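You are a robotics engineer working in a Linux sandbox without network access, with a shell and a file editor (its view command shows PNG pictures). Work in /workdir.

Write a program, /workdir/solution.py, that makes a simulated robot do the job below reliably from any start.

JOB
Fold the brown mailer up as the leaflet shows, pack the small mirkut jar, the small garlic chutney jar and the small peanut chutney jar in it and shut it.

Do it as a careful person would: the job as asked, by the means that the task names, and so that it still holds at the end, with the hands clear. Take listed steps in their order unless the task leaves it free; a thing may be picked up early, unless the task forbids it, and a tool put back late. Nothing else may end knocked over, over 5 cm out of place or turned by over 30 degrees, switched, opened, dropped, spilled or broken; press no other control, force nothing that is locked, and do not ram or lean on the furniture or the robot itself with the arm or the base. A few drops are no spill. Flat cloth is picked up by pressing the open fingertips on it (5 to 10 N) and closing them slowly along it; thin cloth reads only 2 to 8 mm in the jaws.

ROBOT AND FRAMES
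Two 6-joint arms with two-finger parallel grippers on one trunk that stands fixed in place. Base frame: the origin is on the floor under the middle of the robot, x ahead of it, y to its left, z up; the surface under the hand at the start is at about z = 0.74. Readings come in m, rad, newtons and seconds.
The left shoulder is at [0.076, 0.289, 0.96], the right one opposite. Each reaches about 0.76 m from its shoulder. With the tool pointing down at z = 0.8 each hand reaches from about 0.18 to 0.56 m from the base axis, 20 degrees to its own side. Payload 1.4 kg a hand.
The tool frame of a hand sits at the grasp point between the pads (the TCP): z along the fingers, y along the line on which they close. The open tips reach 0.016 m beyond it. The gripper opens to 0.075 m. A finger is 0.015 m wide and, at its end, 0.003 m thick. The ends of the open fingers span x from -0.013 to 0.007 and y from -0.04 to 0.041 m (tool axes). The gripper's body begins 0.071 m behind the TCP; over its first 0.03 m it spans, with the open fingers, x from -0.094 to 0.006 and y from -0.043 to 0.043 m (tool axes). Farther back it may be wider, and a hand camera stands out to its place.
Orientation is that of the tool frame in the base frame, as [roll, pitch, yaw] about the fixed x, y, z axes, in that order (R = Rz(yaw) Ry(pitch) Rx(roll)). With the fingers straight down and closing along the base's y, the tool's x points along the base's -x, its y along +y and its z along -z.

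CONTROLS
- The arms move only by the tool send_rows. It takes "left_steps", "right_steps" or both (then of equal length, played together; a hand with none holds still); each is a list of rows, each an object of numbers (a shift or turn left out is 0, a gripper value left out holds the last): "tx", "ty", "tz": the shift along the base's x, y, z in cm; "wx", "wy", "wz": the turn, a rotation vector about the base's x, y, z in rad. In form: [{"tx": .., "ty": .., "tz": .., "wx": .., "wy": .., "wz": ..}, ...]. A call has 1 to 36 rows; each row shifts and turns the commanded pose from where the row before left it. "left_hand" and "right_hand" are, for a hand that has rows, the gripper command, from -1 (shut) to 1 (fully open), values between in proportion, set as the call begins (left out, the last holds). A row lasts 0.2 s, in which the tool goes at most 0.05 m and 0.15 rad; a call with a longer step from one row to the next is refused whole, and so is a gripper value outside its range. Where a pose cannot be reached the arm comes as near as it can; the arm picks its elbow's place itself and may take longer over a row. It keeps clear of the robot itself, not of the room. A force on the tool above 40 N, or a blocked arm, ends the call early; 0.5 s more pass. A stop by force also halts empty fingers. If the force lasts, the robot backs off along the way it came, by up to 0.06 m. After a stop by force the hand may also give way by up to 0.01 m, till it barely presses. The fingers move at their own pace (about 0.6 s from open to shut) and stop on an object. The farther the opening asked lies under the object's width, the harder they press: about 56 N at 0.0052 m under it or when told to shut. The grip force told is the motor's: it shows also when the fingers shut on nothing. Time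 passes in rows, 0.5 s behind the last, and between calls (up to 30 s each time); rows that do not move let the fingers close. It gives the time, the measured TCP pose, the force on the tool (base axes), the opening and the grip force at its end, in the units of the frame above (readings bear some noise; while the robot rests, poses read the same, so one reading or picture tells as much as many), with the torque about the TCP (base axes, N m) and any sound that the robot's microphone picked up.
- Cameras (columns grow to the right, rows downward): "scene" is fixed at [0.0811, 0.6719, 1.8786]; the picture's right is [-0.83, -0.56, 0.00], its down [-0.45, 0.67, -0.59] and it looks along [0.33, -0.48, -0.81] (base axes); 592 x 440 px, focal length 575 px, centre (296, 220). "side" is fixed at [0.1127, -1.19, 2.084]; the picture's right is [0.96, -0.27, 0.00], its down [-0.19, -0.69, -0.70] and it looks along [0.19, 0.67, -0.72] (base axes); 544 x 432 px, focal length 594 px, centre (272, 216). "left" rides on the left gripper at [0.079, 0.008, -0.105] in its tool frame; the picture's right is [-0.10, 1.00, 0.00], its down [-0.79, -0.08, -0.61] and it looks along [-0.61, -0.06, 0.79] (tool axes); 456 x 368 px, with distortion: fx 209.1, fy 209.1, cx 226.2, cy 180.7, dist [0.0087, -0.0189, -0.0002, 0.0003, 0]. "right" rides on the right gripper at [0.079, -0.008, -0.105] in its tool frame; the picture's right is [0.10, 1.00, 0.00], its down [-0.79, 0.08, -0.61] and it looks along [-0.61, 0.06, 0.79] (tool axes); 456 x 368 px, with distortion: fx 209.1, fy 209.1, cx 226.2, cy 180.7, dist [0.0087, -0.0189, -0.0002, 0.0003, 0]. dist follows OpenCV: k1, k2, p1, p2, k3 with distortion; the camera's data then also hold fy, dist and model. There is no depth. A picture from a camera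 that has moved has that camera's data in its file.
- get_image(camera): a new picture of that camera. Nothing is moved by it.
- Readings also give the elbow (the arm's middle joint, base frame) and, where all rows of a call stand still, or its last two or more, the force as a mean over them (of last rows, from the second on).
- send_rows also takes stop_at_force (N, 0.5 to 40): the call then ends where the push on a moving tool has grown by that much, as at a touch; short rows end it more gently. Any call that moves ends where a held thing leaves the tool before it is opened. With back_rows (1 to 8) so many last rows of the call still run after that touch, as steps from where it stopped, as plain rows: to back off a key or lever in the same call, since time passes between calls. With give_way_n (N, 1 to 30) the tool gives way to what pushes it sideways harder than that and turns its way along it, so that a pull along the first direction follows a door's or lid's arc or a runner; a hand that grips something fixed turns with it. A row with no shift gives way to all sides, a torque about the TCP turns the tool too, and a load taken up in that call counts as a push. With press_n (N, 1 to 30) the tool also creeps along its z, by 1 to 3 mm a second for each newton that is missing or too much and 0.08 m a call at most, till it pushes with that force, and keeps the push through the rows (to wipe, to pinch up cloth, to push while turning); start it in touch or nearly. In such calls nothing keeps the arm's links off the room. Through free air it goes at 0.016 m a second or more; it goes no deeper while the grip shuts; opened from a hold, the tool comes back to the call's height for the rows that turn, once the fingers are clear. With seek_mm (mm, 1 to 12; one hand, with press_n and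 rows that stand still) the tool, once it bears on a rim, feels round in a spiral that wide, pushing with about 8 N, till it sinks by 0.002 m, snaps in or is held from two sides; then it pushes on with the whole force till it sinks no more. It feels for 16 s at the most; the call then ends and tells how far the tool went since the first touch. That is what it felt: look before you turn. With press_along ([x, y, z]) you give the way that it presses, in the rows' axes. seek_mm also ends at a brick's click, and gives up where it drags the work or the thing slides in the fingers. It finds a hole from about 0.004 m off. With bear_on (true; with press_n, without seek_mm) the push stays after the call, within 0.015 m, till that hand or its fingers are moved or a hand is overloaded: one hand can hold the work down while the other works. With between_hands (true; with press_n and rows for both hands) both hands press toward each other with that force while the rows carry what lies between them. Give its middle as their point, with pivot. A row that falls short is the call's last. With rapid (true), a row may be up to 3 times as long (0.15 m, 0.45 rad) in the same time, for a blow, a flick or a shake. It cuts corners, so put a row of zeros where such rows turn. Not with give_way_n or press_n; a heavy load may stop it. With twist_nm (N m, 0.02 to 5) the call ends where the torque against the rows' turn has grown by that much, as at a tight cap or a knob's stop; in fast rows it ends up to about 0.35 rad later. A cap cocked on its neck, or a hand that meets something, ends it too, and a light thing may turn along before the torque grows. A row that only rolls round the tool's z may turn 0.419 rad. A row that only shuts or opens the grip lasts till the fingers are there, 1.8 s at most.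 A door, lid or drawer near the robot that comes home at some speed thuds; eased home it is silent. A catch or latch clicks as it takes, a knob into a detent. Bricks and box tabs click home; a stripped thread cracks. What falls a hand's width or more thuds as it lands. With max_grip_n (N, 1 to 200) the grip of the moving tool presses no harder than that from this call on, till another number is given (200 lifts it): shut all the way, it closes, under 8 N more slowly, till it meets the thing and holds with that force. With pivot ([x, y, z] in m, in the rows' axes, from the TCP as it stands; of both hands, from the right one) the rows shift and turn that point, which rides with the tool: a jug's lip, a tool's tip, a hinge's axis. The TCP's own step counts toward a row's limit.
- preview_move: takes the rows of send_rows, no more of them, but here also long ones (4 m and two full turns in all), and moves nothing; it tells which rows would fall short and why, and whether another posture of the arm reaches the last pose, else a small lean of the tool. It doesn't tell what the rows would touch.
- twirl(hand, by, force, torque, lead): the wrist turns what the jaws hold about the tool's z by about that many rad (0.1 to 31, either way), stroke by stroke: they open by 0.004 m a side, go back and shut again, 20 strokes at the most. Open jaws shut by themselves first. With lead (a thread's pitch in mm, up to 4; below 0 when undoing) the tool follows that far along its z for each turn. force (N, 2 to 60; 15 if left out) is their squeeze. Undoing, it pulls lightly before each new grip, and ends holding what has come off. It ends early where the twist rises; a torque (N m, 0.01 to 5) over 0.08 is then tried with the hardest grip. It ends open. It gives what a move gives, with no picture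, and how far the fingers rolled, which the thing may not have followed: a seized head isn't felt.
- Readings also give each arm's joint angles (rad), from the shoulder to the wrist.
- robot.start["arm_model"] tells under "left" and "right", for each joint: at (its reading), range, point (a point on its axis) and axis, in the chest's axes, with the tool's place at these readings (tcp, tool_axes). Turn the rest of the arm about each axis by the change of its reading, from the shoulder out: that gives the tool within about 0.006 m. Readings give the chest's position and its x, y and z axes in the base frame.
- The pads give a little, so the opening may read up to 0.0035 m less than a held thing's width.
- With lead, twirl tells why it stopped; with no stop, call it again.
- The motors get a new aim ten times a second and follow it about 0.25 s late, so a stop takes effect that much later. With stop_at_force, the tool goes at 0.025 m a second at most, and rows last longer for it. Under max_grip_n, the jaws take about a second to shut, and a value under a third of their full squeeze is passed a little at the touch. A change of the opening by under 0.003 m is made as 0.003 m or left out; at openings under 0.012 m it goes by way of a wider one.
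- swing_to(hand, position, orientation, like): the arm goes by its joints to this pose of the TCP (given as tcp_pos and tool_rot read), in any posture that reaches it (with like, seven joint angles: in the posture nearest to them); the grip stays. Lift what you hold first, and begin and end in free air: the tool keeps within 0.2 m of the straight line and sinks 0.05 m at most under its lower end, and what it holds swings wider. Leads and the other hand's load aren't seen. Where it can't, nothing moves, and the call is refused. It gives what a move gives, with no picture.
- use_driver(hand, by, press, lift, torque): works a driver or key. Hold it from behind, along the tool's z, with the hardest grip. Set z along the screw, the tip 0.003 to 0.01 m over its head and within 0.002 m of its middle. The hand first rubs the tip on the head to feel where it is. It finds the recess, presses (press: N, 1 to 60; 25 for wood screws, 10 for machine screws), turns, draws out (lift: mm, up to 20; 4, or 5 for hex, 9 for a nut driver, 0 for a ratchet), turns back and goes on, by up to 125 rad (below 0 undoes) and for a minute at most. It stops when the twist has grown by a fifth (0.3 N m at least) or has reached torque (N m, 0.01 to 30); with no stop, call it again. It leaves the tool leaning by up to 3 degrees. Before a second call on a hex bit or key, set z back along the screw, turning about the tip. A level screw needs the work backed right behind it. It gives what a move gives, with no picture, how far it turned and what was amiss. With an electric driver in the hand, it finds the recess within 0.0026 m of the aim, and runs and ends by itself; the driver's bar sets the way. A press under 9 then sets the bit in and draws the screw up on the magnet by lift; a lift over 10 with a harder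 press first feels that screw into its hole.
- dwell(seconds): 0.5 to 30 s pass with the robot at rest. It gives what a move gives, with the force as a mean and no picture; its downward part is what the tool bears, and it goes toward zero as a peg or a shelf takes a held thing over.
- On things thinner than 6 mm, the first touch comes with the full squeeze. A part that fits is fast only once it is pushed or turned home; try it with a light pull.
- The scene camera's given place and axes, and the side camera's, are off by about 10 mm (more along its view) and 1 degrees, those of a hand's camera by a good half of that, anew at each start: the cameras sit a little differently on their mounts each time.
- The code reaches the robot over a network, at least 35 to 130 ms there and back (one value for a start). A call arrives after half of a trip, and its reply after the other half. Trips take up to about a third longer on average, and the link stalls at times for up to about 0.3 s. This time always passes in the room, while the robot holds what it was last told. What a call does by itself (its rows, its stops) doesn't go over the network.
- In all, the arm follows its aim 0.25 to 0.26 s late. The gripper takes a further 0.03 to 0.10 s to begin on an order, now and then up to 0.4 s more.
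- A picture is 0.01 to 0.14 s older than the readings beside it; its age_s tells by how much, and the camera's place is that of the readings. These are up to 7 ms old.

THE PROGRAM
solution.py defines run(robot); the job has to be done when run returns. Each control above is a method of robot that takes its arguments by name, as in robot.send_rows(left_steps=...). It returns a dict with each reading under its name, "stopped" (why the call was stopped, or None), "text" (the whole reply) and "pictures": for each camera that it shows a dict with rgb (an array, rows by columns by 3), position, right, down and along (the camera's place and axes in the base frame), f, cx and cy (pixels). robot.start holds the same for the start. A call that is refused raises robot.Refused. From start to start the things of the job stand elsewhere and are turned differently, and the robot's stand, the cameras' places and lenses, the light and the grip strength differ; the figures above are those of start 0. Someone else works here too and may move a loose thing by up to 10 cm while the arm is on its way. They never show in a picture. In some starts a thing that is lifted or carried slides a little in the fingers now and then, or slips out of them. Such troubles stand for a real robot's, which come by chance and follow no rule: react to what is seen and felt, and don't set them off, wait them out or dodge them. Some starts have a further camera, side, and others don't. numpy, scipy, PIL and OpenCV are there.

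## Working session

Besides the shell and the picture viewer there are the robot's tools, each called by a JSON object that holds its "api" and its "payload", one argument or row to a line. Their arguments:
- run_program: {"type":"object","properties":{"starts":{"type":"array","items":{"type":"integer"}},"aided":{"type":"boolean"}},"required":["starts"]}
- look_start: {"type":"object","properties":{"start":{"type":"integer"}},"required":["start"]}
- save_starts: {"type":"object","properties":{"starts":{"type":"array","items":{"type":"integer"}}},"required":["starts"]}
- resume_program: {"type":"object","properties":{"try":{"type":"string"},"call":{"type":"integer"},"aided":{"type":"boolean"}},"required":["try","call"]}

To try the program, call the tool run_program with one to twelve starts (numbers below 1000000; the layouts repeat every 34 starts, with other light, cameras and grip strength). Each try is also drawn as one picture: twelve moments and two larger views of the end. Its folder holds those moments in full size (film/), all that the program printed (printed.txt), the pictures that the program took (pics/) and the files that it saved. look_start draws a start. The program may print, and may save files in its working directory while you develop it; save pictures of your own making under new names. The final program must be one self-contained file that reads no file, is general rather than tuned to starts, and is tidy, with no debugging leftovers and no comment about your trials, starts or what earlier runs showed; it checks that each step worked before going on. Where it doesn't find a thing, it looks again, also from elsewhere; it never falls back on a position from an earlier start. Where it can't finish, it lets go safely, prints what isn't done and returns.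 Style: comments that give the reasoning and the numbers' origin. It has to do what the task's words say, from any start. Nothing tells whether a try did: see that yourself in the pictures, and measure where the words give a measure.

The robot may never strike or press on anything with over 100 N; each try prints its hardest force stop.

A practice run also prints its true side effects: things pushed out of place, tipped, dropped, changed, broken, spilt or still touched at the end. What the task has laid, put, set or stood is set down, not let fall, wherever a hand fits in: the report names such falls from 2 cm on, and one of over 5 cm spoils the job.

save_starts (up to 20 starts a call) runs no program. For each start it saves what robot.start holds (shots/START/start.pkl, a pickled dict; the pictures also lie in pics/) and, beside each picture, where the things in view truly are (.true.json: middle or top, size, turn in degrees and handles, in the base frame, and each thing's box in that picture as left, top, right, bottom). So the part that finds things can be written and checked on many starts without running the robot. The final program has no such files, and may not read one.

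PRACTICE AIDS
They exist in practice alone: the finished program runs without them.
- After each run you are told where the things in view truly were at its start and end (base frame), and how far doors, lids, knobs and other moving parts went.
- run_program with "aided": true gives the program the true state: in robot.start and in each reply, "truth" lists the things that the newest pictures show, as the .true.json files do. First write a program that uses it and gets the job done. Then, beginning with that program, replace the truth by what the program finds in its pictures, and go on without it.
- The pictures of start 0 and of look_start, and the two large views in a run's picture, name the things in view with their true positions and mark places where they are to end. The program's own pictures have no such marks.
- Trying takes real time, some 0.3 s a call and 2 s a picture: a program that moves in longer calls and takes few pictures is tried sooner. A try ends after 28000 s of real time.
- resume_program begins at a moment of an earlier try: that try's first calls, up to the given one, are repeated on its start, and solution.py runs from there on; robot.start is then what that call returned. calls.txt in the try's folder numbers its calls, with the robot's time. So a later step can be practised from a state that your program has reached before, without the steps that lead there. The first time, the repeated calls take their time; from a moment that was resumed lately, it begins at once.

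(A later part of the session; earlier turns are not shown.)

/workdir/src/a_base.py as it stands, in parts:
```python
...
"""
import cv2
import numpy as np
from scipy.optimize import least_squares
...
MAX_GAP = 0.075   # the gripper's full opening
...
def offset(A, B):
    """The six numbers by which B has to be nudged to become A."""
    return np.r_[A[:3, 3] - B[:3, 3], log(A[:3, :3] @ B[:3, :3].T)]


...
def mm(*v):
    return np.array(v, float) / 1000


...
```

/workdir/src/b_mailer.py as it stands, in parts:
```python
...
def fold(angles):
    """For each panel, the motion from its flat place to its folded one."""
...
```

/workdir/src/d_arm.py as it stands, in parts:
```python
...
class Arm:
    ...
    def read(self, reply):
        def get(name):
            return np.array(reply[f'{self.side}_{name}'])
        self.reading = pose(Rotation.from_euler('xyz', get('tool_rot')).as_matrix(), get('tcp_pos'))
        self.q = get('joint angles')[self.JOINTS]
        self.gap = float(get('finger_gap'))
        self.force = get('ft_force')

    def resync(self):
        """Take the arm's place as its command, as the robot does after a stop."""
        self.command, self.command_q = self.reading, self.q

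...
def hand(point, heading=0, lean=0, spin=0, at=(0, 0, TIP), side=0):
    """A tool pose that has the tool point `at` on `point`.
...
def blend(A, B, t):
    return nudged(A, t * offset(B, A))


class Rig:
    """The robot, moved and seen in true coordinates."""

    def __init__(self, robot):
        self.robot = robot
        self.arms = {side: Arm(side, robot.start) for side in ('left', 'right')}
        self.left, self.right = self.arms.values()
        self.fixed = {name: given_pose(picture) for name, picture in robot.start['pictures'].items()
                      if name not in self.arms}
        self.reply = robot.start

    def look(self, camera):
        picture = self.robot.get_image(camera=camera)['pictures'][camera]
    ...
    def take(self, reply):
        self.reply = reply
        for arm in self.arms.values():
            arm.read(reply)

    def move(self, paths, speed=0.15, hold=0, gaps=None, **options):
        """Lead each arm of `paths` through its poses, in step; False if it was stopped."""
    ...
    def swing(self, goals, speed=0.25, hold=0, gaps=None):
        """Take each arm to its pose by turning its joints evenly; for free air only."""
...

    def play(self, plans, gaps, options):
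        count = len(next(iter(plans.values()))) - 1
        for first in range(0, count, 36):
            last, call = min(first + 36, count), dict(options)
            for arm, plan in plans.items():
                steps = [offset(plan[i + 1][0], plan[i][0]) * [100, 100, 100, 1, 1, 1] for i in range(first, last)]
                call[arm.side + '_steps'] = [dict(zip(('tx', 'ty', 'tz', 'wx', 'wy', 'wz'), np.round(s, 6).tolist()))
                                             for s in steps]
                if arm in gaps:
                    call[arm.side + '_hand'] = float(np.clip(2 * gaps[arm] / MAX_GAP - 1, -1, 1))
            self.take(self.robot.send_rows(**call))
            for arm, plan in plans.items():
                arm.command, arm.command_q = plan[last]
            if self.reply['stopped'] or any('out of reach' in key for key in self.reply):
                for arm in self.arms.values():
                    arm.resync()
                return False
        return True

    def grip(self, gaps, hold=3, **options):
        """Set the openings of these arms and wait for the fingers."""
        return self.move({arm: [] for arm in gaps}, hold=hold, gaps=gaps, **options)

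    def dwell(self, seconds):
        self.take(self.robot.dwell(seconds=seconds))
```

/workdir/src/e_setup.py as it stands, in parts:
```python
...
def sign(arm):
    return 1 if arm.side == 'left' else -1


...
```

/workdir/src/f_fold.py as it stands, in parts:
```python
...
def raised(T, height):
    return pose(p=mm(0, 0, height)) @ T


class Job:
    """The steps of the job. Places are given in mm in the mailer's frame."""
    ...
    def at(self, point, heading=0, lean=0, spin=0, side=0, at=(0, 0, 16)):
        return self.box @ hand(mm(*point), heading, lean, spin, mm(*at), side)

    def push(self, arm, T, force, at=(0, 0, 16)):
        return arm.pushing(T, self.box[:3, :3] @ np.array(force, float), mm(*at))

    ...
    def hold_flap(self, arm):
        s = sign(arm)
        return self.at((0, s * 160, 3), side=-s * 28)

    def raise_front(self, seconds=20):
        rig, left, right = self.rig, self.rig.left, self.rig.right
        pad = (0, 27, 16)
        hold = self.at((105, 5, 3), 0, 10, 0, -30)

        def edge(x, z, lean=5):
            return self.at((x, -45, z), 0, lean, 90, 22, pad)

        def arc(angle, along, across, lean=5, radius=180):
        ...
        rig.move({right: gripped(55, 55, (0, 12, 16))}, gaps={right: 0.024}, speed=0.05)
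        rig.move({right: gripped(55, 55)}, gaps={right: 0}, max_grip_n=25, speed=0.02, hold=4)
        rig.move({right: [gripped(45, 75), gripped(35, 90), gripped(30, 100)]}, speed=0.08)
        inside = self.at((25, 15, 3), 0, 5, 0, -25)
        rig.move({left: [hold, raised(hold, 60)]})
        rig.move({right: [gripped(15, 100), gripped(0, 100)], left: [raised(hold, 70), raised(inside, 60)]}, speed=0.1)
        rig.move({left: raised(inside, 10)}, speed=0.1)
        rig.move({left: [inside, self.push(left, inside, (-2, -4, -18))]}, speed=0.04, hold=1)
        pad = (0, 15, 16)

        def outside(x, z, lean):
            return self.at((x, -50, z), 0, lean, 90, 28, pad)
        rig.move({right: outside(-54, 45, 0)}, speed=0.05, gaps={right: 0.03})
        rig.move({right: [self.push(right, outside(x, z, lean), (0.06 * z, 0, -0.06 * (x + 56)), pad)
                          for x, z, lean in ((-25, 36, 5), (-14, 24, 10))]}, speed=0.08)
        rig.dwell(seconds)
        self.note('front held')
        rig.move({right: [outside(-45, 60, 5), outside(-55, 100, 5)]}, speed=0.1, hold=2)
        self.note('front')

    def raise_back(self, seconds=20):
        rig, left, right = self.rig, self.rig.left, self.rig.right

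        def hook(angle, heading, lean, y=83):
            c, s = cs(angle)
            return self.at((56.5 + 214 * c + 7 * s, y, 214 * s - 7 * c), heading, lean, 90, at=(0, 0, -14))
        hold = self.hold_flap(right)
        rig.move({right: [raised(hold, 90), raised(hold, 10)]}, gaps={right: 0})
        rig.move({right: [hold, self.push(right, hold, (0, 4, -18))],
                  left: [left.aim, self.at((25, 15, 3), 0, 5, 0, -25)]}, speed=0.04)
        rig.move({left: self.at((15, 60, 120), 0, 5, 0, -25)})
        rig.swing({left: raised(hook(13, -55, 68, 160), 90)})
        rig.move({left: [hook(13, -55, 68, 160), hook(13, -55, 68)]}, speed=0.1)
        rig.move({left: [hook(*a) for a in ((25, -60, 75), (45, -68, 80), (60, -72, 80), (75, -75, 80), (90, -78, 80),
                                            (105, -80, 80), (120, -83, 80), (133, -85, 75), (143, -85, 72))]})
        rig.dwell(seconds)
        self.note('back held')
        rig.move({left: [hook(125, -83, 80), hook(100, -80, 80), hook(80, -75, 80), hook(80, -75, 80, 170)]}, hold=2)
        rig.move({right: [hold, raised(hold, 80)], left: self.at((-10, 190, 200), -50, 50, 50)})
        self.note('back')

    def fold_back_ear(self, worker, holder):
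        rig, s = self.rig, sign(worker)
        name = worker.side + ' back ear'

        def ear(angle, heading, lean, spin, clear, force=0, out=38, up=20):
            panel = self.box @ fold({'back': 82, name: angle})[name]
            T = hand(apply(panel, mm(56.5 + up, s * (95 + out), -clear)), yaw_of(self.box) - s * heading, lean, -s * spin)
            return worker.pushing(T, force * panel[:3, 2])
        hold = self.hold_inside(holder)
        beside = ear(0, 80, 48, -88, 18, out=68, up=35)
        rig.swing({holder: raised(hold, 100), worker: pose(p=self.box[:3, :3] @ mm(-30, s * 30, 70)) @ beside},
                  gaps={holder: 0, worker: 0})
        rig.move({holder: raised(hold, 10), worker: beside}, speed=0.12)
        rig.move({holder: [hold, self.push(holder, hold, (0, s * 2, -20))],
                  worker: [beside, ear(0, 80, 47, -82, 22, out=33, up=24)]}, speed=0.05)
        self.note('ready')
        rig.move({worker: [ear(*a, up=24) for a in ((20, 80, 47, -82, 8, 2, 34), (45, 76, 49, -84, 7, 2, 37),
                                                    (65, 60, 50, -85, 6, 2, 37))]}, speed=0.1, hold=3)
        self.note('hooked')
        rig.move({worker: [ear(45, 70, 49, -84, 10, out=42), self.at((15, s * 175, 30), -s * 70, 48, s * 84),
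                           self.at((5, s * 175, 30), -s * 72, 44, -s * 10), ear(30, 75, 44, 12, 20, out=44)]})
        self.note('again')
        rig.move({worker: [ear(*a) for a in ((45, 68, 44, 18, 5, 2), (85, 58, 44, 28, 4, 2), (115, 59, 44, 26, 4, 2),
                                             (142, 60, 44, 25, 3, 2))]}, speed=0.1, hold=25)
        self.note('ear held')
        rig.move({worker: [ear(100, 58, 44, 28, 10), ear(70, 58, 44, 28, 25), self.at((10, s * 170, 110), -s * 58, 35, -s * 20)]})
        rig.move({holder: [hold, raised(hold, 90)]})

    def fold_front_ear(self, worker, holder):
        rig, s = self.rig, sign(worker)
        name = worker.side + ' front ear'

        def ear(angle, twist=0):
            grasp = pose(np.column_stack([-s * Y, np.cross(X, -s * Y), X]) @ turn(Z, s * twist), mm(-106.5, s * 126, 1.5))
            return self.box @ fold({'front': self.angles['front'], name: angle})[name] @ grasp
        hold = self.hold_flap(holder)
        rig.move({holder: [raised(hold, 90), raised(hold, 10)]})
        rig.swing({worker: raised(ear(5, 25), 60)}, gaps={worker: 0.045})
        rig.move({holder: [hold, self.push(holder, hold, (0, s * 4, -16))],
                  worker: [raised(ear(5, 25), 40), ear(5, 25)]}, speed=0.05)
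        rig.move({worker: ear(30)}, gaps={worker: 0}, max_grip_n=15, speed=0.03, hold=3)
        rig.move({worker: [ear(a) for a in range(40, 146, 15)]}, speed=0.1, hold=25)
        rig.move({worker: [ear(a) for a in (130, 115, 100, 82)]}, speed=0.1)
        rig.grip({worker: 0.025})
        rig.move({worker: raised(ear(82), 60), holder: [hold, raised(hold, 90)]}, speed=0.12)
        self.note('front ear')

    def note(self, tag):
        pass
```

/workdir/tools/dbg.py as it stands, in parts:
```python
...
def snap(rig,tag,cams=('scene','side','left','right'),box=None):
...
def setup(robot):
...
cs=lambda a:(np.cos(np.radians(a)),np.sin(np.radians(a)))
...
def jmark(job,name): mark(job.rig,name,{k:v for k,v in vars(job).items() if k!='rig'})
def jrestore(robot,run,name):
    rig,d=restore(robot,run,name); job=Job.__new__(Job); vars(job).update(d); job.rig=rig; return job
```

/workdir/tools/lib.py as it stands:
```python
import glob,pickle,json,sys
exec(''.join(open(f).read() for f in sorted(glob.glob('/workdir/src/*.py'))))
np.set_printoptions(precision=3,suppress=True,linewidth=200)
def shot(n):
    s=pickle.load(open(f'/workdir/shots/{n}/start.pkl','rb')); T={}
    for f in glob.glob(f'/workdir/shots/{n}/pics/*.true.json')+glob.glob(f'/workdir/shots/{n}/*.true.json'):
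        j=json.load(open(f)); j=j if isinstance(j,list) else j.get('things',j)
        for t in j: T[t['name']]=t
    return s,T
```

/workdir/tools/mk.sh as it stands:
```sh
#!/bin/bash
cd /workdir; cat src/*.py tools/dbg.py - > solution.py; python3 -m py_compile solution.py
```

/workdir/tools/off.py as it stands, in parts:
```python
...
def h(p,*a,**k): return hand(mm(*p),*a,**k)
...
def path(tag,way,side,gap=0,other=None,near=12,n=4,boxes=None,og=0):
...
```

View /workdir/runs/040_start0/film.png

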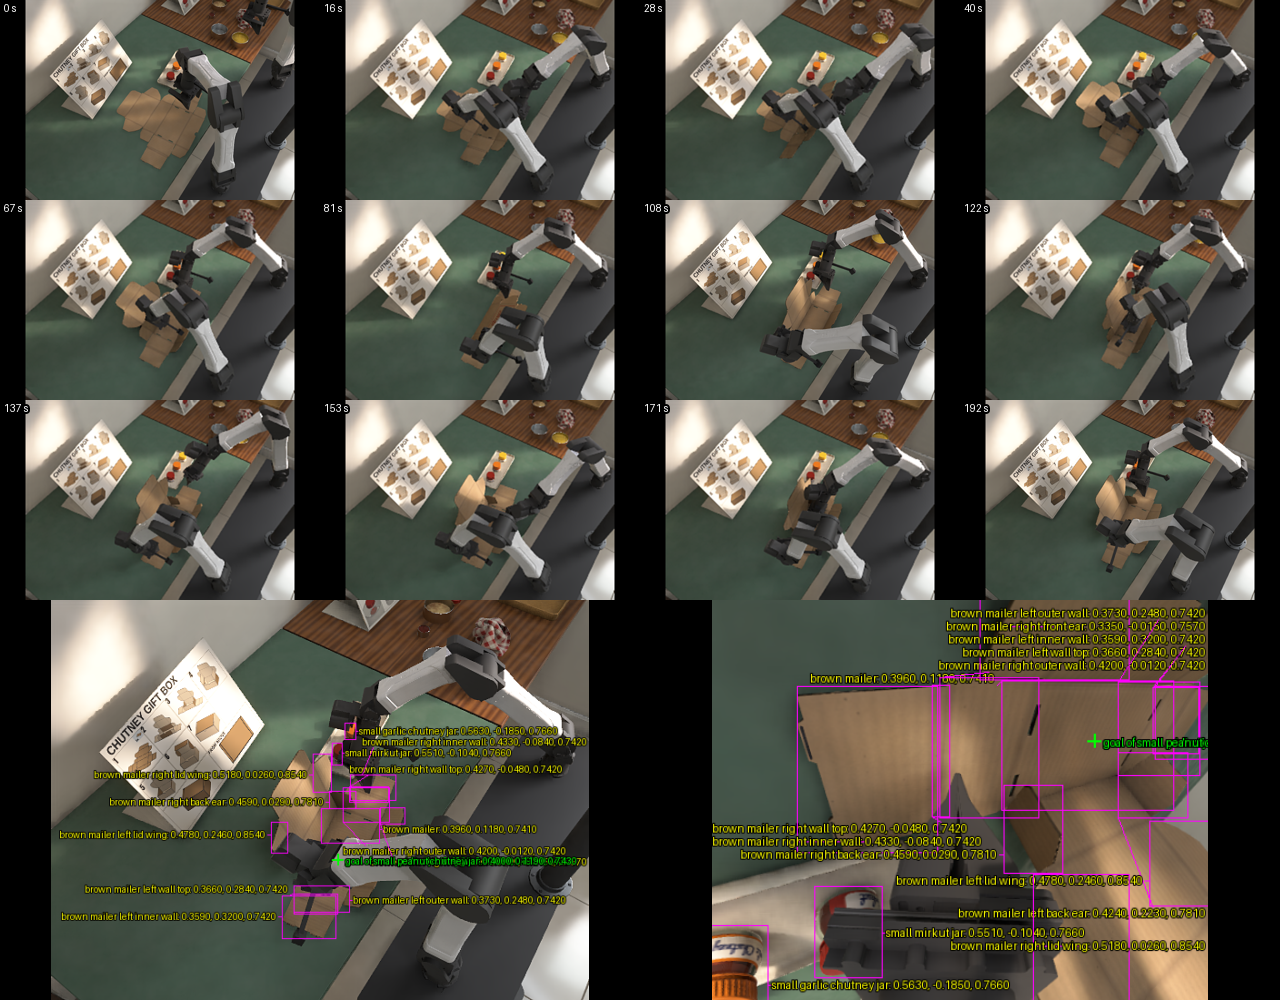

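```bash
cd /workdir; cat > /tmp/t.py <<'E'
exec(open('tools/off.py').read())
def hook(a,hd,ln,y=83):
    c,s=cs(a); return h((56.5+214*c+7*s,y,214*s-7*c),hd,ln,90,at=mm(0,0,-14))
def roof(a,r,hd,ln,sp=90,y=52):
    c,s=cs(a); return h((56.5+r*c+1.5*s,y,1.5+r*s-1.5*c),hd,ln,sp,at=mm(6,0,16))
A=lambda b:dict(B=b,F=85)
hold=h((0,-160,3),side=28)
for hd in(-85,-100):
  way=[(hook(105,-80,80),A(105)),(hook(118,-85,72),A(118)),(roof(126,195,hd,55),A(126)),(roof(132,150,hd,45),A(132)),(roof(138,110,hd,40),A(138)),(roof(144,85,hd,38),A(144))]
  path(f'{hd}',way,'l',0,hold,near=20)
  way=[(hook(105,-80,80),A(105)),(hook(118,-85,72),A(118)),(roof(126,195,hd,50,70),A(126)),(roof(132,150,hd,38,50),A(132)),(roof(138,110,hd,30,45),A(138)),(roof(144,85,hd,25,45),A(144))]
  path(f'{hd}',way,'l',0,hold,near=20)
  way=[(hook(105,-80,80),A(105)),(hook(118,-85,72),A(118)),(roof(126,195,hd,50,90),A(126)),(roof(132,150,hd,38,90),A(132)),(roof(138,110,hd,25,90),A(138)),(roof(144,85,hd,20,90),A(144))]
  path(f'{hd}',way,'l',0,hold,near=20)
E
python3 /tmp/t.py
```

```text
-85: j5=8@0.0 | j5=8@0.0 | MISS2 j4=1@0.0 | low 92
     fing-T:0@0.0(0.0-3.0)  fing-L:1@2.5(1.25-5)  fing-lW:9@2.75(2.25-5)  fing-B:11@5(4.75-5)
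-85: j5=8@0.0 | j5=8@0.0 | MISS2 j4=1@0.0 | low 116
     fing-T:0@0.0(0.0-3.25)  fing-L:1@2.5(1.5-5)  fing-lW:16@2.75(2.5-3.25)  fing-B:15@5(5-5)
-85: j5=8@0.0 | j5=8@0.0 | MISS2 j4=1@0.0 | low 117
     fing-T:0@0.0(0.0-3.0)  fing-L:1@2.5(1.25-5)  fing-lW:12@2.75(2.5-4.0)  fing-B:11@5(4.75-5)
-100: j5=8@0.0 | j5=8@0.0 | MISS2 j4=1@0.0 | low 92
     fing-T:0@0.0(0.0-3.0)  fing-L:1@2.5(1.25-5)  fing-lW:13@2.75(2.25-5)  fing-B:11@5(4.75-5)
-100: j5=8@0.0 | j5=8@0.0 | MISS2 j4=1@0.0 | low 116
     fing-T:0@0.0(0.0-3.0)  fing-L:0@3.0(1.5-5)  fing-B:15@5(5-5)
-100: j5=8@0.0 | j5=8@0.0 | MISS2 j4=1@0.0 | low 117
     fing-T:0@0.0(0.0-3.0)  fing-L:1@2.5(1.25-5)  fing-lW:16@2.75(2.5-3.5)  fing-B:11@5(4.75-5)
```

```bash
cd /workdir; python3 - <<'E'
s=open('src/f_fold.py').read()
a=s.index("        pad = (0, 15, 16)\n\n        def outside"); b=s.index("    def fold_back_ear")
s=s[:a]+'''        pad = (0, 15, 16)
        self.locate()

        def outside(angle, force, lean, radius=50, clear=1.5):
            c, s = cs(angle)
            T = self.at((-56.5 - radius * c - clear * s, -50, 1.5 + radius * s - clear * c), 0, lean, 90, 28, pad)
            return self.push(right, T, (0.6 * force * s, 0, force * c), pad)
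        rig.move({right: outside(95, 0, 0, 42)}, speed=0.05, gaps={right: 0.03})
        rig.move({right: [outside(105, 2, 0), outside(125, 4, 5), outside(150, 13, 10)]}, speed=0.1)
        rig.dwell(seconds)
        self.note('front held', right)
        rig.move({right: [outside(125, 0, 5), outside(100, 0, 0), outside(80, 0, 0, 52, 5), outside(80, 0, 0, 100, 5)]},
                 speed=0.12)
        self.note('front')

    def hook(self, angle, heading, lean, y=83):
        c, s = cs(angle)
        return self.at((56.5 + 214 * c + 7 * s, y, 214 * s - 7 * c), heading, lean, 90, at=(0, 0, -14))

    def raise_back(self, seconds=12):
        rig, left, right, hook = self.rig, self.rig.left, self.rig.right, self.hook

        def roof(angle, radius, lean, spin, force=0):
            c, s = cs(angle)
            T = self.at((56.5 + radius * c + 1.5 * s, 52, 1.5 + radius * s - 1.5 * c), -85, lean, spin, at=(6, 0, 16))
            return self.push(left, T, (-0.6 * force * s, 0, force * c))
        hold = self.hold_flap(right)
        rig.move({right: [raised(hold, 90), raised(hold, 10)]}, gaps={right: 0})
        rig.move({right: [hold, self.push(right, hold, (0, 4, -18))],
                  left: [left.aim, self.at((25, 15, 3), 0, 5, 0, -25)]}, speed=0.04)
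        rig.move({left: self.at((15, 60, 120), 0, 5, 0, -25)})
        rig.swing({left: raised(hook(13, -55, 68, 160), 90)})
        rig.move({left: [hook(13, -55, 68, 160), hook(13, -55, 68)]}, speed=0.1)
        rig.move({left: [hook(*a) for a in ((25, -60, 75), (45, -68, 80), (60, -72, 80), (75, -75, 80), (90, -78, 80),
                                            (105, -80, 80), (118, -85, 72))]})
        self.note('hooked', left)
        down = [roof(126, 195, 50, 70), roof(130, 150, 38, 50, 2), roof(134, 110, 30, 45, 3), roof(138, 85, 25, 45, 4)]
        rig.move({left: down}, speed=0.12)
        self.note('slid', left)
        rig.move({left: roof(147, 80, 25, 45, 8)}, speed=0.08)
        rig.dwell(seconds)
        self.note('back held', left)
        rig.move({left: down[::-1] + [hook(118, -85, 72), hook(100, -80, 80), hook(80, -75, 80), hook(80, -75, 80, 170)]})
        rig.move({right: [hold, raised(hold, 80)], left: self.at((-10, 190, 200), -50, 50, 50)})
        self.note('back')

'''+s[b:]
s=s.replace("def raise_front(self, seconds=20)","def raise_front(self, seconds=12)")
open('src/f_fold.py','w').write(s)
E
tools/mk.sh <<'E'
def run(robot):
    rig,box=setup(robot); job=Job(rig,box)
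    job.raise_front(); jmark(job,'front')
    job.locate(); job.raise_back(); snap(rig,'back'); job.note('snap'); jmark(job,'back')
E
```

```text
(no output)
```

{"api": "run_program", "payload": {
  "starts": [0],
  "aided": true
}}

```text
start 0: the program ran to its end; ended at 96 s after 34 calls; force stops 0; side effects: none; picture: runs/043_start0/film.png
truly, at the start (base frame, m): brown mailer middle [0.384, 0.118, 0.741], turned -84.0 degrees; small mirkut jar middle [0.551, -0.104, 0.766], turned -152.0 degrees; brown mailer inside top [0.388, 0.118, 0.743], turned -84.0 degrees; small garlic chutney jar middle [0.563, -0.185, 0.766], turned -152.0 degrees; small peanut chutney jar middle [0.575, -0.266, 0.766], turned -152.0 degrees; brown mailer front wall middle [0.295, 0.108, 0.741], turned to 0.0 degrees (shut 90.0, open 0.0); brown mailer right front ear middle [0.309, -0.011, 0.741], turned to -0.0 degrees (shut 90.0, open 0.0); brown mailer right outer wall middle [0.398, -0.014, 0.741], turned to -0.0 degrees (shut 90.0, open 0.0); brown mailer left front ear middle [0.283, 0.228, 0.741], turned to -0.0 degrees (shut 90.0, open 0.0); brown mailer right wall top middle [0.402, -0.05, 0.741], turned to 0.0 degrees (shut 90.0, open 0.0); brown mailer back wall middle [0.474, 0.127, 0.741], turned to -0.0 degrees (shut 90.0, open 0.0); brown mailer left outer wall middle [0.37, 0.249, 0.741], turned to -0.0 degrees (shut 90.0, open 0.0); brown mailer right back ear middle [0.485, 0.008, 0.741], turned to 0.0 degrees (shut 90.0, open 0.0); rice tin middle [0.365, -0.585, 0.762], turned -90.0 degrees; brown mailer right inner wall middle [0.406, -0.086, 0.741], turned to 0.0 degrees (shut 90.0, open 0.0); brown mailer left wall top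 middle [0.366, 0.286, 0.741], turned to 0.0 degrees (shut 90.0, open 0.0)
truly, at the end (base frame, m): brown mailer middle [0.386, 0.116, 0.742], turned -83.0 degrees; small mirkut jar middle [0.551, -0.104, 0.766], turned -152.0 degrees; brown mailer inside top [0.39, 0.116, 0.743], turned -83.0 degrees; small garlic chutney jar middle [0.563, -0.185, 0.766], turned -152.0 degrees; small peanut chutney jar middle [0.575, -0.266, 0.766], turned -152.0 degrees; brown mailer right wall top middle [0.408, -0.052, 0.742], turned to 0.8 degrees (shut 90.0, open 0.0); brown mailer right front ear middle [0.342, -0.011, 0.773], turned to -1.0 degrees (shut 90.0, open 0.0); brown mailer right inner wall middle [0.413, -0.088, 0.742], turned to -0.0 degrees (shut 90.0, open 0.0); brown mailer right lid wing middle [0.474, 0.014, 0.862], turned to 0.1 degrees (shut 90.0, open 0.0); brown mailer right outer wall middle [0.403, -0.015, 0.741], turned to -0.0 degrees (shut 90.0, open 0.0); brown mailer right back ear middle [0.463, 0.005, 0.773], turned to -1.0 degrees (shut 90.0, open 0.0); brown mailer left lid wing middle [0.445, 0.236, 0.862], turned to 0.1 degrees (shut 90.0, open 0.0); brown mailer lid middle [0.46, 0.125, 0.862], turned to 1.4 degrees (shut 90.0, open 0.0); brown mailer front wall middle [0.327, 0.108, 0.775], turned to 83.8 degrees (shut 90.0, open 0.0); brown mailer back wall middle [0.448, 0.124, 0.775], turned to 81.1 degrees (shut 90.0, open 0.0); brown mailer left front ear middle [0.311, 0.227, 0.773], turned to -1.0 degrees (shut 90.0, open 0.0)
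truly, parts that move: brown mailer front wall turns from 90 (shut) to 0 (open) degrees: 0 at the start, -0.9 to 141.3 on the way, 83.8 at the end; brown mailer right front ear turns from 90 (shut) to 0 (open) degrees: -0 at the start, -13.1 to -0 on the way, -1 at the end; brown mailer right outer wall turns from 90 (shut) to 0 (open) degrees: -0 at the start, -0 to 2.3 on the way, -0 at the end; brown mailer left front ear turns from 90 (shut) to 0 (open) degrees: -0 at the start, -13.1 to -0 on the way, -1 at the end; brown mailer right wall top turns from 90 (shut) to 0 (open) degrees: 0 at the start, 0 to 0.8 on the way, 0.8 at the end; brown mailer back wall turns from 90 (shut) to 0 (open) degrees: -0 at the start, -0 to 140 on the way, 81.1 at the end; brown mailer left outer wall turns from 90 (shut) to 0 (open) degrees: -0 at the start, -0 to 2.4 on the way, -0 at the end; brown mailer right back ear turns from 90 (shut) to 0 (open) degrees: 0 at the start, -7.9 to 0 on the way, -1 at the end
[24] lifted: (406,119,45) y7 t52 F=6 B=51 rO=2 lO=2
[54] front held: (391,115,0) y6 t0 F=141 B=20 rfe=-13 lfe=-13
    r tip[-13.3 -54.   26.1] lag[ 12.3 -26.9 -30.1][-5.7 -2.7 -1.9] F[-4.7  0.2 12.7] g30.9
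[56] front: (391,115,0) y6 t0 F=84 B=20
== front call 19
[72] hooked: (388,116,1) y7 t0 F=84 B~20 L=9
    l tip[-32.   56.5 182.1] lag[-3.2 -2.   0.9][ 0.2  0.6 -0.2] F[ 5.7  2.5 -1.7] g0.0
[75] slid: (388,116,0) y7 t0 F=84 B=136 rbe=-2 L=5
    l tip[-2.  51.1 60.9] lag[-13.8   3.   -8.3][ 1.4  3.4 -0.3] F[-2.4  1.9  3.6] g0.0
[89] back held: (387,116,0) y7 t0 F=84 B=140 rbe=-8 lbe=-8 L=2
    l tip[ 3.7 51.1 47.6] lag[-34.6   9.8 -16.7][ 2.8  7.2 -0.5] F[2.6 0.5 5.3] g0.0
[96] back: (386,116,1) y7 t0 F=84 B=81 lbe~-8
[96] snap: (386,116,1) y7 t0 F=84 B=81
== back call 34
```

```bash
cd /workdir; python3 - <<'E'
s=open('src/f_fold.py').read()
s=s.replace('''        def ear(angle, twist=0):
''','''        def ear(angle, twist=0, front=self.angles['front']):
''').replace("fold({'front': self.angles['front'], name: angle})","fold({'front': front, name: angle})")
s=s.replace('''        rig.move({worker: [ear(a) for a in (130, 115, 100, 82)]}, speed=0.1)
        rig.grip({worker: 0.025})
        rig.move({worker: raised(ear(82), 60), holder: [hold, raised(hold, 90)]}, speed=0.12)
        self.note('front ear')
''','''        rig.move({worker: [ear(a) for a in (130, 115, 100)] + [ear(84, 0, 95), ear(82, 0, 88)]}, speed=0.1)
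        rig.grip({worker: 0.025})
        rig.move({worker: raised(ear(82, 0, 88), 60)}, speed=0.12)
        self.note('front ear')
        if worker is rig.left:
            self.nudge_back()
        rig.move({holder: [hold, raised(hold, 90)]}, speed=0.12)

    def nudge_back(self):
        rig, left, hook = self.rig, self.rig.left, self.hook
        aside = self.at((-10, 190, 200), -50, 50, 50)
        rig.move({left: [aside, hook(65, -72, 80, 170), hook(65, -72, 80), hook(85, -76, 80), hook(102, -80, 80),
                         hook(80, -75, 80), hook(80, -75, 80, 170), aside]}, gaps={left: 0})
        self.note('nudged')
''').replace("fold({'back': 82, name: angle})","fold({'back': 84, name: angle})")
open('src/f_fold.py','w').write(s)
E
tools/mk.sh <<'E'
def run(robot):
    job=jrestore(robot,'043','back'); rig=job.rig
    for W,K in ((rig.right,rig.left),(rig.left,rig.right)):
        job.locate(); job.fold_back_ear(W,K); job.locate(); job.fold_front_ear(W,K)
    snap(rig,'ears'); job.note('snap'); jmark(job,'ears')
E
```

```text
(no output)
```

{"api": "resume_program", "payload": {
  "try": "043_start0",
  "call": 34,
  "aided": true
}}

```text
start 0: the program ran to its end; ended at 212 s after 41 calls; force stops 0; side effects: none; picture: runs/044_start0/film.png
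truly, at the start (base frame, m): brown mailer middle [0.384, 0.118, 0.741], turned -84.0 degrees; small mirkut jar middle [0.551, -0.104, 0.766], turned -152.0 degrees; brown mailer inside top [0.388, 0.118, 0.743], turned -84.0 degrees; small garlic chutney jar middle [0.563, -0.185, 0.766], turned -152.0 degrees; small peanut chutney jar middle [0.575, -0.266, 0.766], turned -152.0 degrees; brown mailer front wall middle [0.295, 0.108, 0.741], turned to 0.0 degrees (shut 90.0, open 0.0); brown mailer right front ear middle [0.309, -0.011, 0.741], turned to -0.0 degrees (shut 90.0, open 0.0); brown mailer right outer wall middle [0.398, -0.014, 0.741], turned to -0.0 degrees (shut 90.0, open 0.0); brown mailer left front ear middle [0.283, 0.228, 0.741], turned to -0.0 degrees (shut 90.0, open 0.0); brown mailer right wall top middle [0.402, -0.05, 0.741], turned to 0.0 degrees (shut 90.0, open 0.0); brown mailer back wall middle [0.474, 0.127, 0.741], turned to -0.0 degrees (shut 90.0, open 0.0); brown mailer left outer wall middle [0.37, 0.249, 0.741], turned to -0.0 degrees (shut 90.0, open 0.0); brown mailer right back ear middle [0.485, 0.008, 0.741], turned to 0.0 degrees (shut 90.0, open 0.0); rice tin middle [0.365, -0.585, 0.762], turned -90.0 degrees; brown mailer right inner wall middle [0.406, -0.086, 0.741], turned to 0.0 degrees (shut 90.0, open 0.0); brown mailer left wall top middle [0.366, 0.286, 0.741], turned to 0.0 degrees (shut 90.0, open 0.0)
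truly, at the end (base frame, m): brown mailer middle [0.384, 0.115, 0.742], turned -82.0 degrees; small mirkut jar middle [0.551, -0.104, 0.766], turned -152.0 degrees; brown mailer inside top [0.388, 0.115, 0.743], turned -82.0 degrees; small garlic chutney jar middle [0.563, -0.185, 0.766], turned -152.0 degrees; small peanut chutney jar middle [0.575, -0.266, 0.766], turned -152.0 degrees; brown mailer right lid wing middle [0.471, 0.014, 0.862], turned to 0.0 degrees (shut 90.0, open 0.0); brown mailer right wall top middle [0.406, -0.053, 0.742], turned to 0.8 degrees (shut 90.0, open 0.0); brown mailer right back ear middle [0.433, 0.023, 0.777], turned to 82.8 degrees (shut 90.0, open 0.0); brown mailer right front ear middle [0.362, 0.013, 0.776], turned to 82.5 degrees (shut 90.0, open 0.0); brown mailer right inner wall middle [0.411, -0.088, 0.742], turned to -0.0 degrees (shut 90.0, open 0.0); brown mailer right outer wall middle [0.401, -0.016, 0.742], turned to -0.0 degrees (shut 90.0, open 0.0); brown mailer left lid wing middle [0.441, 0.235, 0.862], turned to 0.1 degrees (shut 90.0, open 0.0); brown mailer lid middle [0.456, 0.125, 0.862], turned to 1.4 degrees (shut 90.0, open 0.0); brown mailer back wall middle [0.444, 0.123, 0.775], turned to 81.6 degrees (shut 90.0, open 0.0); brown mailer front wall middle [0.324, 0.107, 0.775], turned to 84.2 degrees (shut 90.0, open 0.0); brown mailer left front ear middle [0.336, 0.208, 0.776], turned to 82.3 degrees (shut 90.0, open 0.0)
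truly, parts that move: brown mailer front wall turns from 90 (shut) to 0 (open) degrees: 0 at the start, -0.9 to 141.3 on the way, 84.2 at the end; brown mailer right front ear turns from 90 (shut) to 0 (open) degrees: -0 at the start, -13.1 to 144.4 on the way, 82.5 at the end; brown mailer right outer wall turns from 90 (shut) to 0 (open) degrees: -0 at the start, -0 to 2.3 on the way, -0 at the end; brown mailer left front ear turns from 90 (shut) to 0 (open) degrees: -0 at the start, -13.1 to 143.9 on the way, 82.3 at the end; brown mailer right wall top turns from 90 (shut) to 0 (open) degrees: 0 at the start, 0 to 0.8 on the way, 0.8 at the end; brown mailer back wall turns from 90 (shut) to 0 (open) degrees: -0 at the start, -0 to 140 on the way, 81.6 at the end; brown mailer left outer wall turns from 90 (shut) to 0 (open) degrees: -0 at the start, -0 to 2.4 on the way, 0 at the end; brown mailer right back ear turns from 90 (shut) to 0 (open) degrees: 0 at the start, -7.9 to 143.3 on the way, 82.8 at the end
[103] ready: (386,116,0) y7 t0 F=84 B=81
[106] hooked: (386,116,0) y7 t0 F=84 B=84 rbe=66
[110] again: (386,116,0) y7 t0 F=84 B=81 rbe=32
[117] ear held: (387,116,0) y7 t0 F=84 B=68 rbe=143
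[148] front ear: (385,114,0) y7 t0 F=84 B~68 rfe=82 rbe=83
[157] ready: (386,114,0) y7 t0 F=84 B=68 rfe=82 rbe=83
[159] hooked: (386,114,0) y7 t0 F=84 B=85 rfe=82 rbe=83 lbe=66
[164] again: (386,114,0) y7 t0 F=84 B=82 rfe=82 rbe=83 lbe=32
[171] ear held: (386,114,0) y7 t0 F=84 B=69 rfe=82 rbe=83 lbe=144
[202] front ear: (385,115,1) y7 t0 F=84 B~69 rfe=82 lfe=82 rbe=83 lbe=83
[210] nudged: (384,115,1) y8 t0 F=84 B=82 rfe=82 lfe=82 rbe=83 lbe~83
[212] snap: (384,115,1) y8 t0 F=84 B=82 rfe=82 lfe=82 rbe=83 lbe~83
== ears call 75
```

```bash
cd /workdir
python3 - <<'E'
s=open('src/d_arm.py').read()
a=s.index("    def play(self"); b=s.index("    def grip(self")
s=s[:a]+'''    def play(self, plans, gaps, options):
        """Send the rows between the planned commands, 36 a call; False if they were cut short."""
        while len(next(iter(plans.values()))) > 1:
            call = dict(options)
            for arm, plan in plans.items():
                steps = [offset(b[0], a[0]) * [100, 100, 100, 1, 1, 1] for a, b in zip(plan[:36], plan[1:])]
                call[arm.side + '_steps'] = [dict(zip(('tx', 'ty', 'tz', 'wx', 'wy', 'wz'), np.round(s, 6).tolist()))
                                             for s in steps]
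                if arm in gaps:
                    call[arm.side + '_hand'] = float(np.clip(2 * gaps[arm] / MAX_GAP - 1, -1, 1))
            self.take(self.robot.send_rows(**call))
            stopped, done = self.reply['stopped'] or '', len(steps)
            slipped = 'left the tool' in stopped
            if slipped and not self.carrying:
                # Card that turns between the fingers counts as lost, which also takes the push off
                # the other hand. Lead both back to the plan.
                done = min(done, int(re.search(r'row (\\d+)', stopped).group(1)))
                for arm in self.arms.values():
                    rest = plans.get(arm, [(arm.command, arm.command_q)] * len(next(iter(plans.values()))))[done:]
                    arm.resync()
                    call[arm] = [(blend(arm.command, rest[0][0], t), rest[0][1]) for t in np.arange(5) / 5] + rest
                plans = {arm: call[arm] for arm in self.arms.values()}
            elif stopped or any('out of reach' in key for key in self.reply):
                for arm in self.arms.values():
                    arm.resync()
                return False
            else:
                plans = {arm: plan[done:] for arm, plan in plans.items()}
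                for arm, plan in plans.items():
                    arm.command, arm.command_q = plan[0]
        return True

'''+s[b:]
s=s.replace("        self.reply = robot.start\n","        self.reply = robot.start\n        self.carrying = False\n").replace("class Rig:\n    \"\"\"The robot, moved and seen in true coordinates.\"\"\"\n","class Rig:\n    \"\"\"The robot, moved and seen in true coordinates.\"\"\"\n    carrying = False\n").replace("        self.carrying = False\n","")
open('src/d_arm.py','w').write(s)
s=open('src/a_base.py').read().replace("import cv2\n","import re\n\nimport cv2\n"); open('src/a_base.py','w').write(s)
s=open('src/f_fold.py').read()
s=s.replace("    def note(self, tag):",'''    def lift_side(self, worker, holder):
        rig, s, gap = self.rig, sign(worker), 52
        hold = self.at((5, -s * 50, 3), 0, 13, s * 90, s * 18)
        pad = (0, s * gap / 2, 16)

        def outer(y, z, side, lean):
            return self.at((0, s * y, z), 0, lean, 0, -s * side, pad)

        def arc(angle, along, across, side=10, lean=3, radius=139):
            c, sine = cs(angle)
            return self.push(worker, outer(98.2 + radius * c, radius * sine + 2, side, lean),
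                             (0, -s * (along * c + across * sine), across * c - along * sine), pad)
        rig.swing({holder: raised(hold, 100), worker: outer(247, 70, 10, 3)}, gaps={holder: 0, worker: gap / 1000})
        rig.move({holder: raised(hold, 10), worker: outer(247, 10, 10, 3)}, speed=0.12)
        rig.move({holder: [hold, self.push(holder, hold, (0, s * 5, -24))], worker: [outer(246, 2, 10, 3), arc(0, 0, -4)]},
                 speed=0.04)
        rig.move({worker: [arc(0, 10, -5), arc(0, 10, -1), arc(5, 10, 1), arc(14, 10, 1.5, 14)]}, speed=0.06)
        self.note('a14')
        rig.move({worker: [arc(*a) for a in ((25, 8, 1.5, 20, 6), (37, 5, 1.5, 25, 10, 136), (50, 2, 1.5, 30, 15, 128),
                                             (70, 0, 1.5, 28, 22, 122), (90, 0, 2, 25, 24, 120))] + [outer(62, 108, 28, 24)]},
                 speed=0.1, hold=3)
        self.note('swept', worker)
        rig.move({worker: [outer(110, 125, 25, 24), outer(150, 155, 15, 24), outer(255, 150, 5, 24), outer(255, 98, 5, 24)]})
        self.note('free')

    def roll_side(self, worker, holder):
        rig, s = self.rig, sign(worker)

        def inner(y, z, gap=52, inward=0, down=0, side=0):
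            pad = (0, -s * gap / 2, 16)
            return self.push(worker, self.at((-3, s * y, z), 0, 24, 0, -s * side, pad), (0, -s * inward, -down), pad)
        for a in ((120, 108, 52, 1, 0, 8), (75, 108, 52, 3, 1, 8), (54, 90, 52, 3, 3, 5), (52, 72, 52, 2, 4), (53, 50, 52, 1, 5),
                  (55, 34, 52, 0, 5)):
            rig.move({worker: inner(*a)}, speed=0.1)
            self.note(f'{a[:2]}', worker)
        for y, z, gap in ((67, 22, 34), (82, 15, 18), (90, 14, 0)):
            rig.move({worker: inner(y if gap else 95, z, gap, 0, 6)}, speed=0.05, gaps={worker: gap / 1000}, hold=2, max_grip_n=45)
            self.note(f'{y} {z}', worker)

    def note(self, tag):''')
open('src/f_fold.py','w').write(s)
E
tools/mk.sh <<'E'
def run(robot):
    job=jrestore(robot,'044','ears'); rig=job.rig; L,R=rig.left,rig.right
    job.locate(); job.lift_side(R,L); jmark(job,'lifted')
    job.roll_side(R,L); snap(rig,'shut',('scene','side','right'))
    rig.grip({R:.04}); job.note('open'); snap(rig,'open',('scene','side','right'))
E
```

```text
(no output)
```

{"api": "resume_program", "payload": {
  "try": "044_start0",
  "call": 75,
  "aided": true
}}

```text
start 0: the program ran to its end; ended at 242 s after 22 calls; force stops 0; side effects: gift box is still touched; gift box right inner is still touched; picture: runs/045_start0/film.png
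truly, at the start (base frame, m): brown mailer middle [0.384, 0.118, 0.741], turned -84.0 degrees; small mirkut jar middle [0.551, -0.104, 0.766], turned -152.0 degrees; brown mailer inside top [0.388, 0.118, 0.743], turned -84.0 degrees; small garlic chutney jar middle [0.563, -0.185, 0.766], turned -152.0 degrees; small peanut chutney jar middle [0.575, -0.266, 0.766], turned -152.0 degrees; brown mailer front wall middle [0.295, 0.108, 0.741], turned to 0.0 degrees (shut 90.0, open 0.0); brown mailer right front ear middle [0.309, -0.011, 0.741], turned to -0.0 degrees (shut 90.0, open 0.0); brown mailer right outer wall middle [0.398, -0.014, 0.741], turned to -0.0 degrees (shut 90.0, open 0.0); brown mailer left front ear middle [0.283, 0.228, 0.741], turned to -0.0 degrees (shut 90.0, open 0.0); brown mailer right wall top middle [0.402, -0.05, 0.741], turned to 0.0 degrees (shut 90.0, open 0.0); brown mailer back wall middle [0.474, 0.127, 0.741], turned to -0.0 degrees (shut 90.0, open 0.0); brown mailer left outer wall middle [0.37, 0.249, 0.741], turned to -0.0 degrees (shut 90.0, open 0.0); brown mailer right back ear middle [0.485, 0.008, 0.741], turned to 0.0 degrees (shut 90.0, open 0.0); rice tin middle [0.365, -0.585, 0.762], turned -90.0 degrees; brown mailer right inner wall middle [0.406, -0.086, 0.741], turned to 0.0 degrees (shut 90.0, open 0.0); brown mailer left wall top middle [0.366, 0.286, 0.741], turned to 0.0 degrees (shut 90.0, open 0.0)
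truly, at the end (base frame, m): brown mailer middle [0.384, 0.115, 0.741], turned -82.0 degrees; small mirkut jar middle [0.551, -0.104, 0.766], turned -152.0 degrees; brown mailer inside top [0.388, 0.115, 0.743], turned -82.0 degrees; small garlic chutney jar middle [0.563, -0.185, 0.766], turned -152.0 degrees; small peanut chutney jar middle [0.575, -0.266, 0.766], turned -152.0 degrees; brown mailer right outer wall middle [0.397, 0.017, 0.775], turned to 89.4 degrees (shut 90.0, open 0.0); brown mailer right front ear middle [0.361, 0.016, 0.777], turned to 89.4 degrees (shut 90.0, open 0.0); brown mailer right inner wall middle [0.395, 0.031, 0.78], turned to 105.9 degrees (shut 90.0, open 0.0); brown mailer right wall top middle [0.396, 0.02, 0.81], turned to 60.2 degrees (shut 90.0, open 0.0); brown mailer right back ear middle [0.432, 0.025, 0.777], turned to 89.4 degrees (shut 90.0, open 0.0); brown mailer left back ear middle [0.407, 0.217, 0.777], turned to 83.2 degrees (shut 90.0, open 0.0); brown mailer left front ear middle [0.335, 0.208, 0.777], turned to 82.3 degrees (shut 90.0, open 0.0); brown mailer left outer wall middle [0.366, 0.246, 0.742], turned to 0.0 degrees (shut 90.0, open 0.0); brown mailer back wall middle [0.445, 0.123, 0.775], turned to 81.3 degrees (shut 90.0, open 0.0); brown mailer front wall middle [0.323, 0.107, 0.774], turned to 82.2 degrees (shut 90.0, open 0.0); brown mailer left wall top middle [0.362, 0.282, 0.742], turned to 0.6 degrees (shut 90.0, open 0.0)
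truly, parts that move: brown mailer front wall turns from 90 (shut) to 0 (open) degrees: 0 at the start, 0 to 88.1 on the way, 82.2 at the end; brown mailer right front ear turns from 90 (shut) to 0 (open) degrees: -0 at the start, -1 to 144.4 on the way, 89.4 at the end; brown mailer right outer wall turns from 90 (shut) to 0 (open) degrees: -0 at the start, -0 to 90.5 on the way, 89.4 at the end; brown mailer left front ear turns from 90 (shut) to 0 (open) degrees: -0 at the start, -1 to 143.9 on the way, 82.3 at the end; brown mailer right wall top turns from 90 (shut) to 0 (open) degrees: 0 at the start, 0 to 68.7 on the way, 60.2 at the end; brown mailer back wall turns from 90 (shut) to 0 (open) degrees: -0 at the start, -0 to 84.6 on the way, 81.3 at the end; brown mailer left outer wall turns from 90 (shut) to 0 (open) degrees: -0 at the start, -0 to -0 on the way, 0 at the end; brown mailer right back ear turns from 90 (shut) to 0 (open) degrees: 0 at the start, -1 to 143.3 on the way, 89.4 at the end
[223] a14: (384,115,0) y8 t0 F=84 B=82 rfe=82 lfe=82 rbe=83 lbe=83 rO=4 rT=21 rI=19
[227] swept: (384,115,0) y8 t0 F=83 B=80 rfe=90 lfe=82 rbe~83 lbe=83 rO=90 rT=25 rI=14
    r tip[ -3.2 -42.2 124.9] lag[-1.7  3.1 -5.7][0.2 0.5 0.1] F[-0.5 -0.7  0.4] g52.2
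[229] free: (384,115,0) y8 t0 F=83 B=80 rfe~90 lfe=82 rbe~83 lbe=83 rO=43 rT=12 rI=6
== lifted call 81
[231] (120, 108): (384,115,0) y8 t0 F=82 B=80 rfe=86 lfe=82 rbe=85 lbe=83 rO=71 rT=16 rI=9
    r tip[  -1.1 -144.2  107.9] lag[ 0.7  4.7 -1.2][ 0.4  0.  -0. ] F[-1.7 -3.1 -1.7] g52.2
[232] (75, 108): (384,115,0) y8 t0 F=82 B=80 rfe=90 lfe=82 rbe=90 lbe=83 rO=90 rT=26 rI=14
    r tip[ -1.8 -93.1 106.6] lag[0.3 9.4 0.8][1.2 0.1 0.2] F[-3.2 -4.  -0.2] g51.9
[233] (54, 90): (384,115,0) y8 t0 F=82 B=80 rfe=91 lfe=82 rbe=91 lbe=83 rO=90 rT=47 rI=24
    r tip[ -2.4 -77.4  87.8] lag[-4.6 10.1 -5.9][1.2 1.1 0.5] F[-6.5 -7.6  1.5] g51.9
[234] (52, 72): (384,115,0) y8 t0 F=82 B=80 rfe=91 lfe=82 rbe=93 lbe=83 rO=90 rT=62 rI=33
    r tip[ -3.2 -74.5  70.4] lag[ -7.6   1.2 -10.3][-0.6  2.  -0.1] F[-2.5 -3.5  2.4] g52.2
[235] (53, 50): (384,115,0) y8 t0 F=82 B=80 rfe=90 lfe=82 rbe=93 lbe=83 rO=90 rT=67 rI=59
    r tip[ -6.1 -78.2  45.9] lag[ -9.2  -6.5 -12.9][-1.7  2.5  0.3] F[-3.1 -1.9  3.2] g52.2
[236] (55, 34): (384,115,0) y8 t0 F=82 B=80 rfe=90 lfe=82 rbe=93 lbe=83 rO=90 rT=69 rI=74
    r tip[ -7.6 -82.8  28.4] lag[ -9.7 -11.5 -12.8][-2.7  2.3 -0.1] F[4.8 4.5 0.6] g52.2
[238] 67 22: (384,115,0) y8 t0 F=82 B=80 rfe=89 lfe=82 rbe=89 lbe=83 rO=89 rT=66 rI=94
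    r tip[-11.8 -87.6   9.5] lag[ -8.5 -11.3  -8.8][-2.7  2.2 -0.1] F[1.2 0.9 1.3] g33.6
[239] 82 15: (384,115,0) y8 t0 F=82 B=81 rfe=89 lfe=82 rbe=90 lbe=83 rO=90 rT=66 rI=107
    r tip[-11.3 -93.2   5.4] lag[ -8.9 -11.5 -10.9][-2.1  2.1  0.1] F[1.6 3.1 3.4] g18.0
[240] 90 14: (384,115,0) y8 t0 F=82 B=81 rfe=90 lfe=82 rbe=90 lbe=83 rO=90 rT=67 rI=113
    r tip[-11.7 -96.9   5. ] lag[ -8.2 -10.1 -11.1][-2.2  1.9  0.4] F[-2.  -1.1  3.9] g8.4
[242] open: (384,115,0) y8 t0 F=82 B=81 rfe=89 lfe=82 rbe=89 lbe=83 rO=89 rT=60 rI=106
```

```bash
cd /workdir
tools/mk.sh <<'E'
def run(robot):
    job=jrestore(robot,'045','lifted'); rig=job.rig; L,R=rig.left,rig.right; W=R; s=-1
    def inner(y,z,gap=52,inward=0,down=0,side=0,lean=42,x=30):
        pad=(0,-s*gap/2,16)
        return job.push(W,job.at((x,s*y,z),0,lean,0,-s*side,pad),(0,-s*inward,-down),pad)
    rig.move({W:[inner(200,100,lean=30,x=5),inner(120,108,52,1,0,8,36,20),inner(75,108,52,3,1,8),inner(54,90,52,3,3,5),inner(52,72,52,2,4),inner(53,50,52,1,3),inner(55,38,52,1,2)]},speed=.1,hold=1); job.note('down',W)
    for y,z,gap in((67,32,34),(82,30,18),(89.5,30,11)):
        rig.move({W:inner(y,z,gap,1,1)},speed=.05,gaps={W:gap/1e3},hold=2,max_grip_n=45); job.note(f'{y} {z}',W)
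    for f in (6,12,18,26):
        a=(0,0,-71); T=job.at((30,s*95,14),0,42,0); T=job.push(W,T,(0,0,-f),a)
        rig.move({W:T},speed=.04,hold=2); job.note(f'press {f}',W); print(rig.reply['text'][-150:] if 'sound' in rig.reply['text'] else '')
    snap(rig,'pressed',('scene','side','right'))
    rig.move({W:job.at((30,s*95,22),0,42,0)},speed=.05,hold=2); job.note('eased',W)
    rig.grip({R:0}); job.note('squeezed',W)
    rig.grip({R:.05}); job.note('open'); snap(rig,'open',('scene','side','right'))
E
```

```text
(no output)
```

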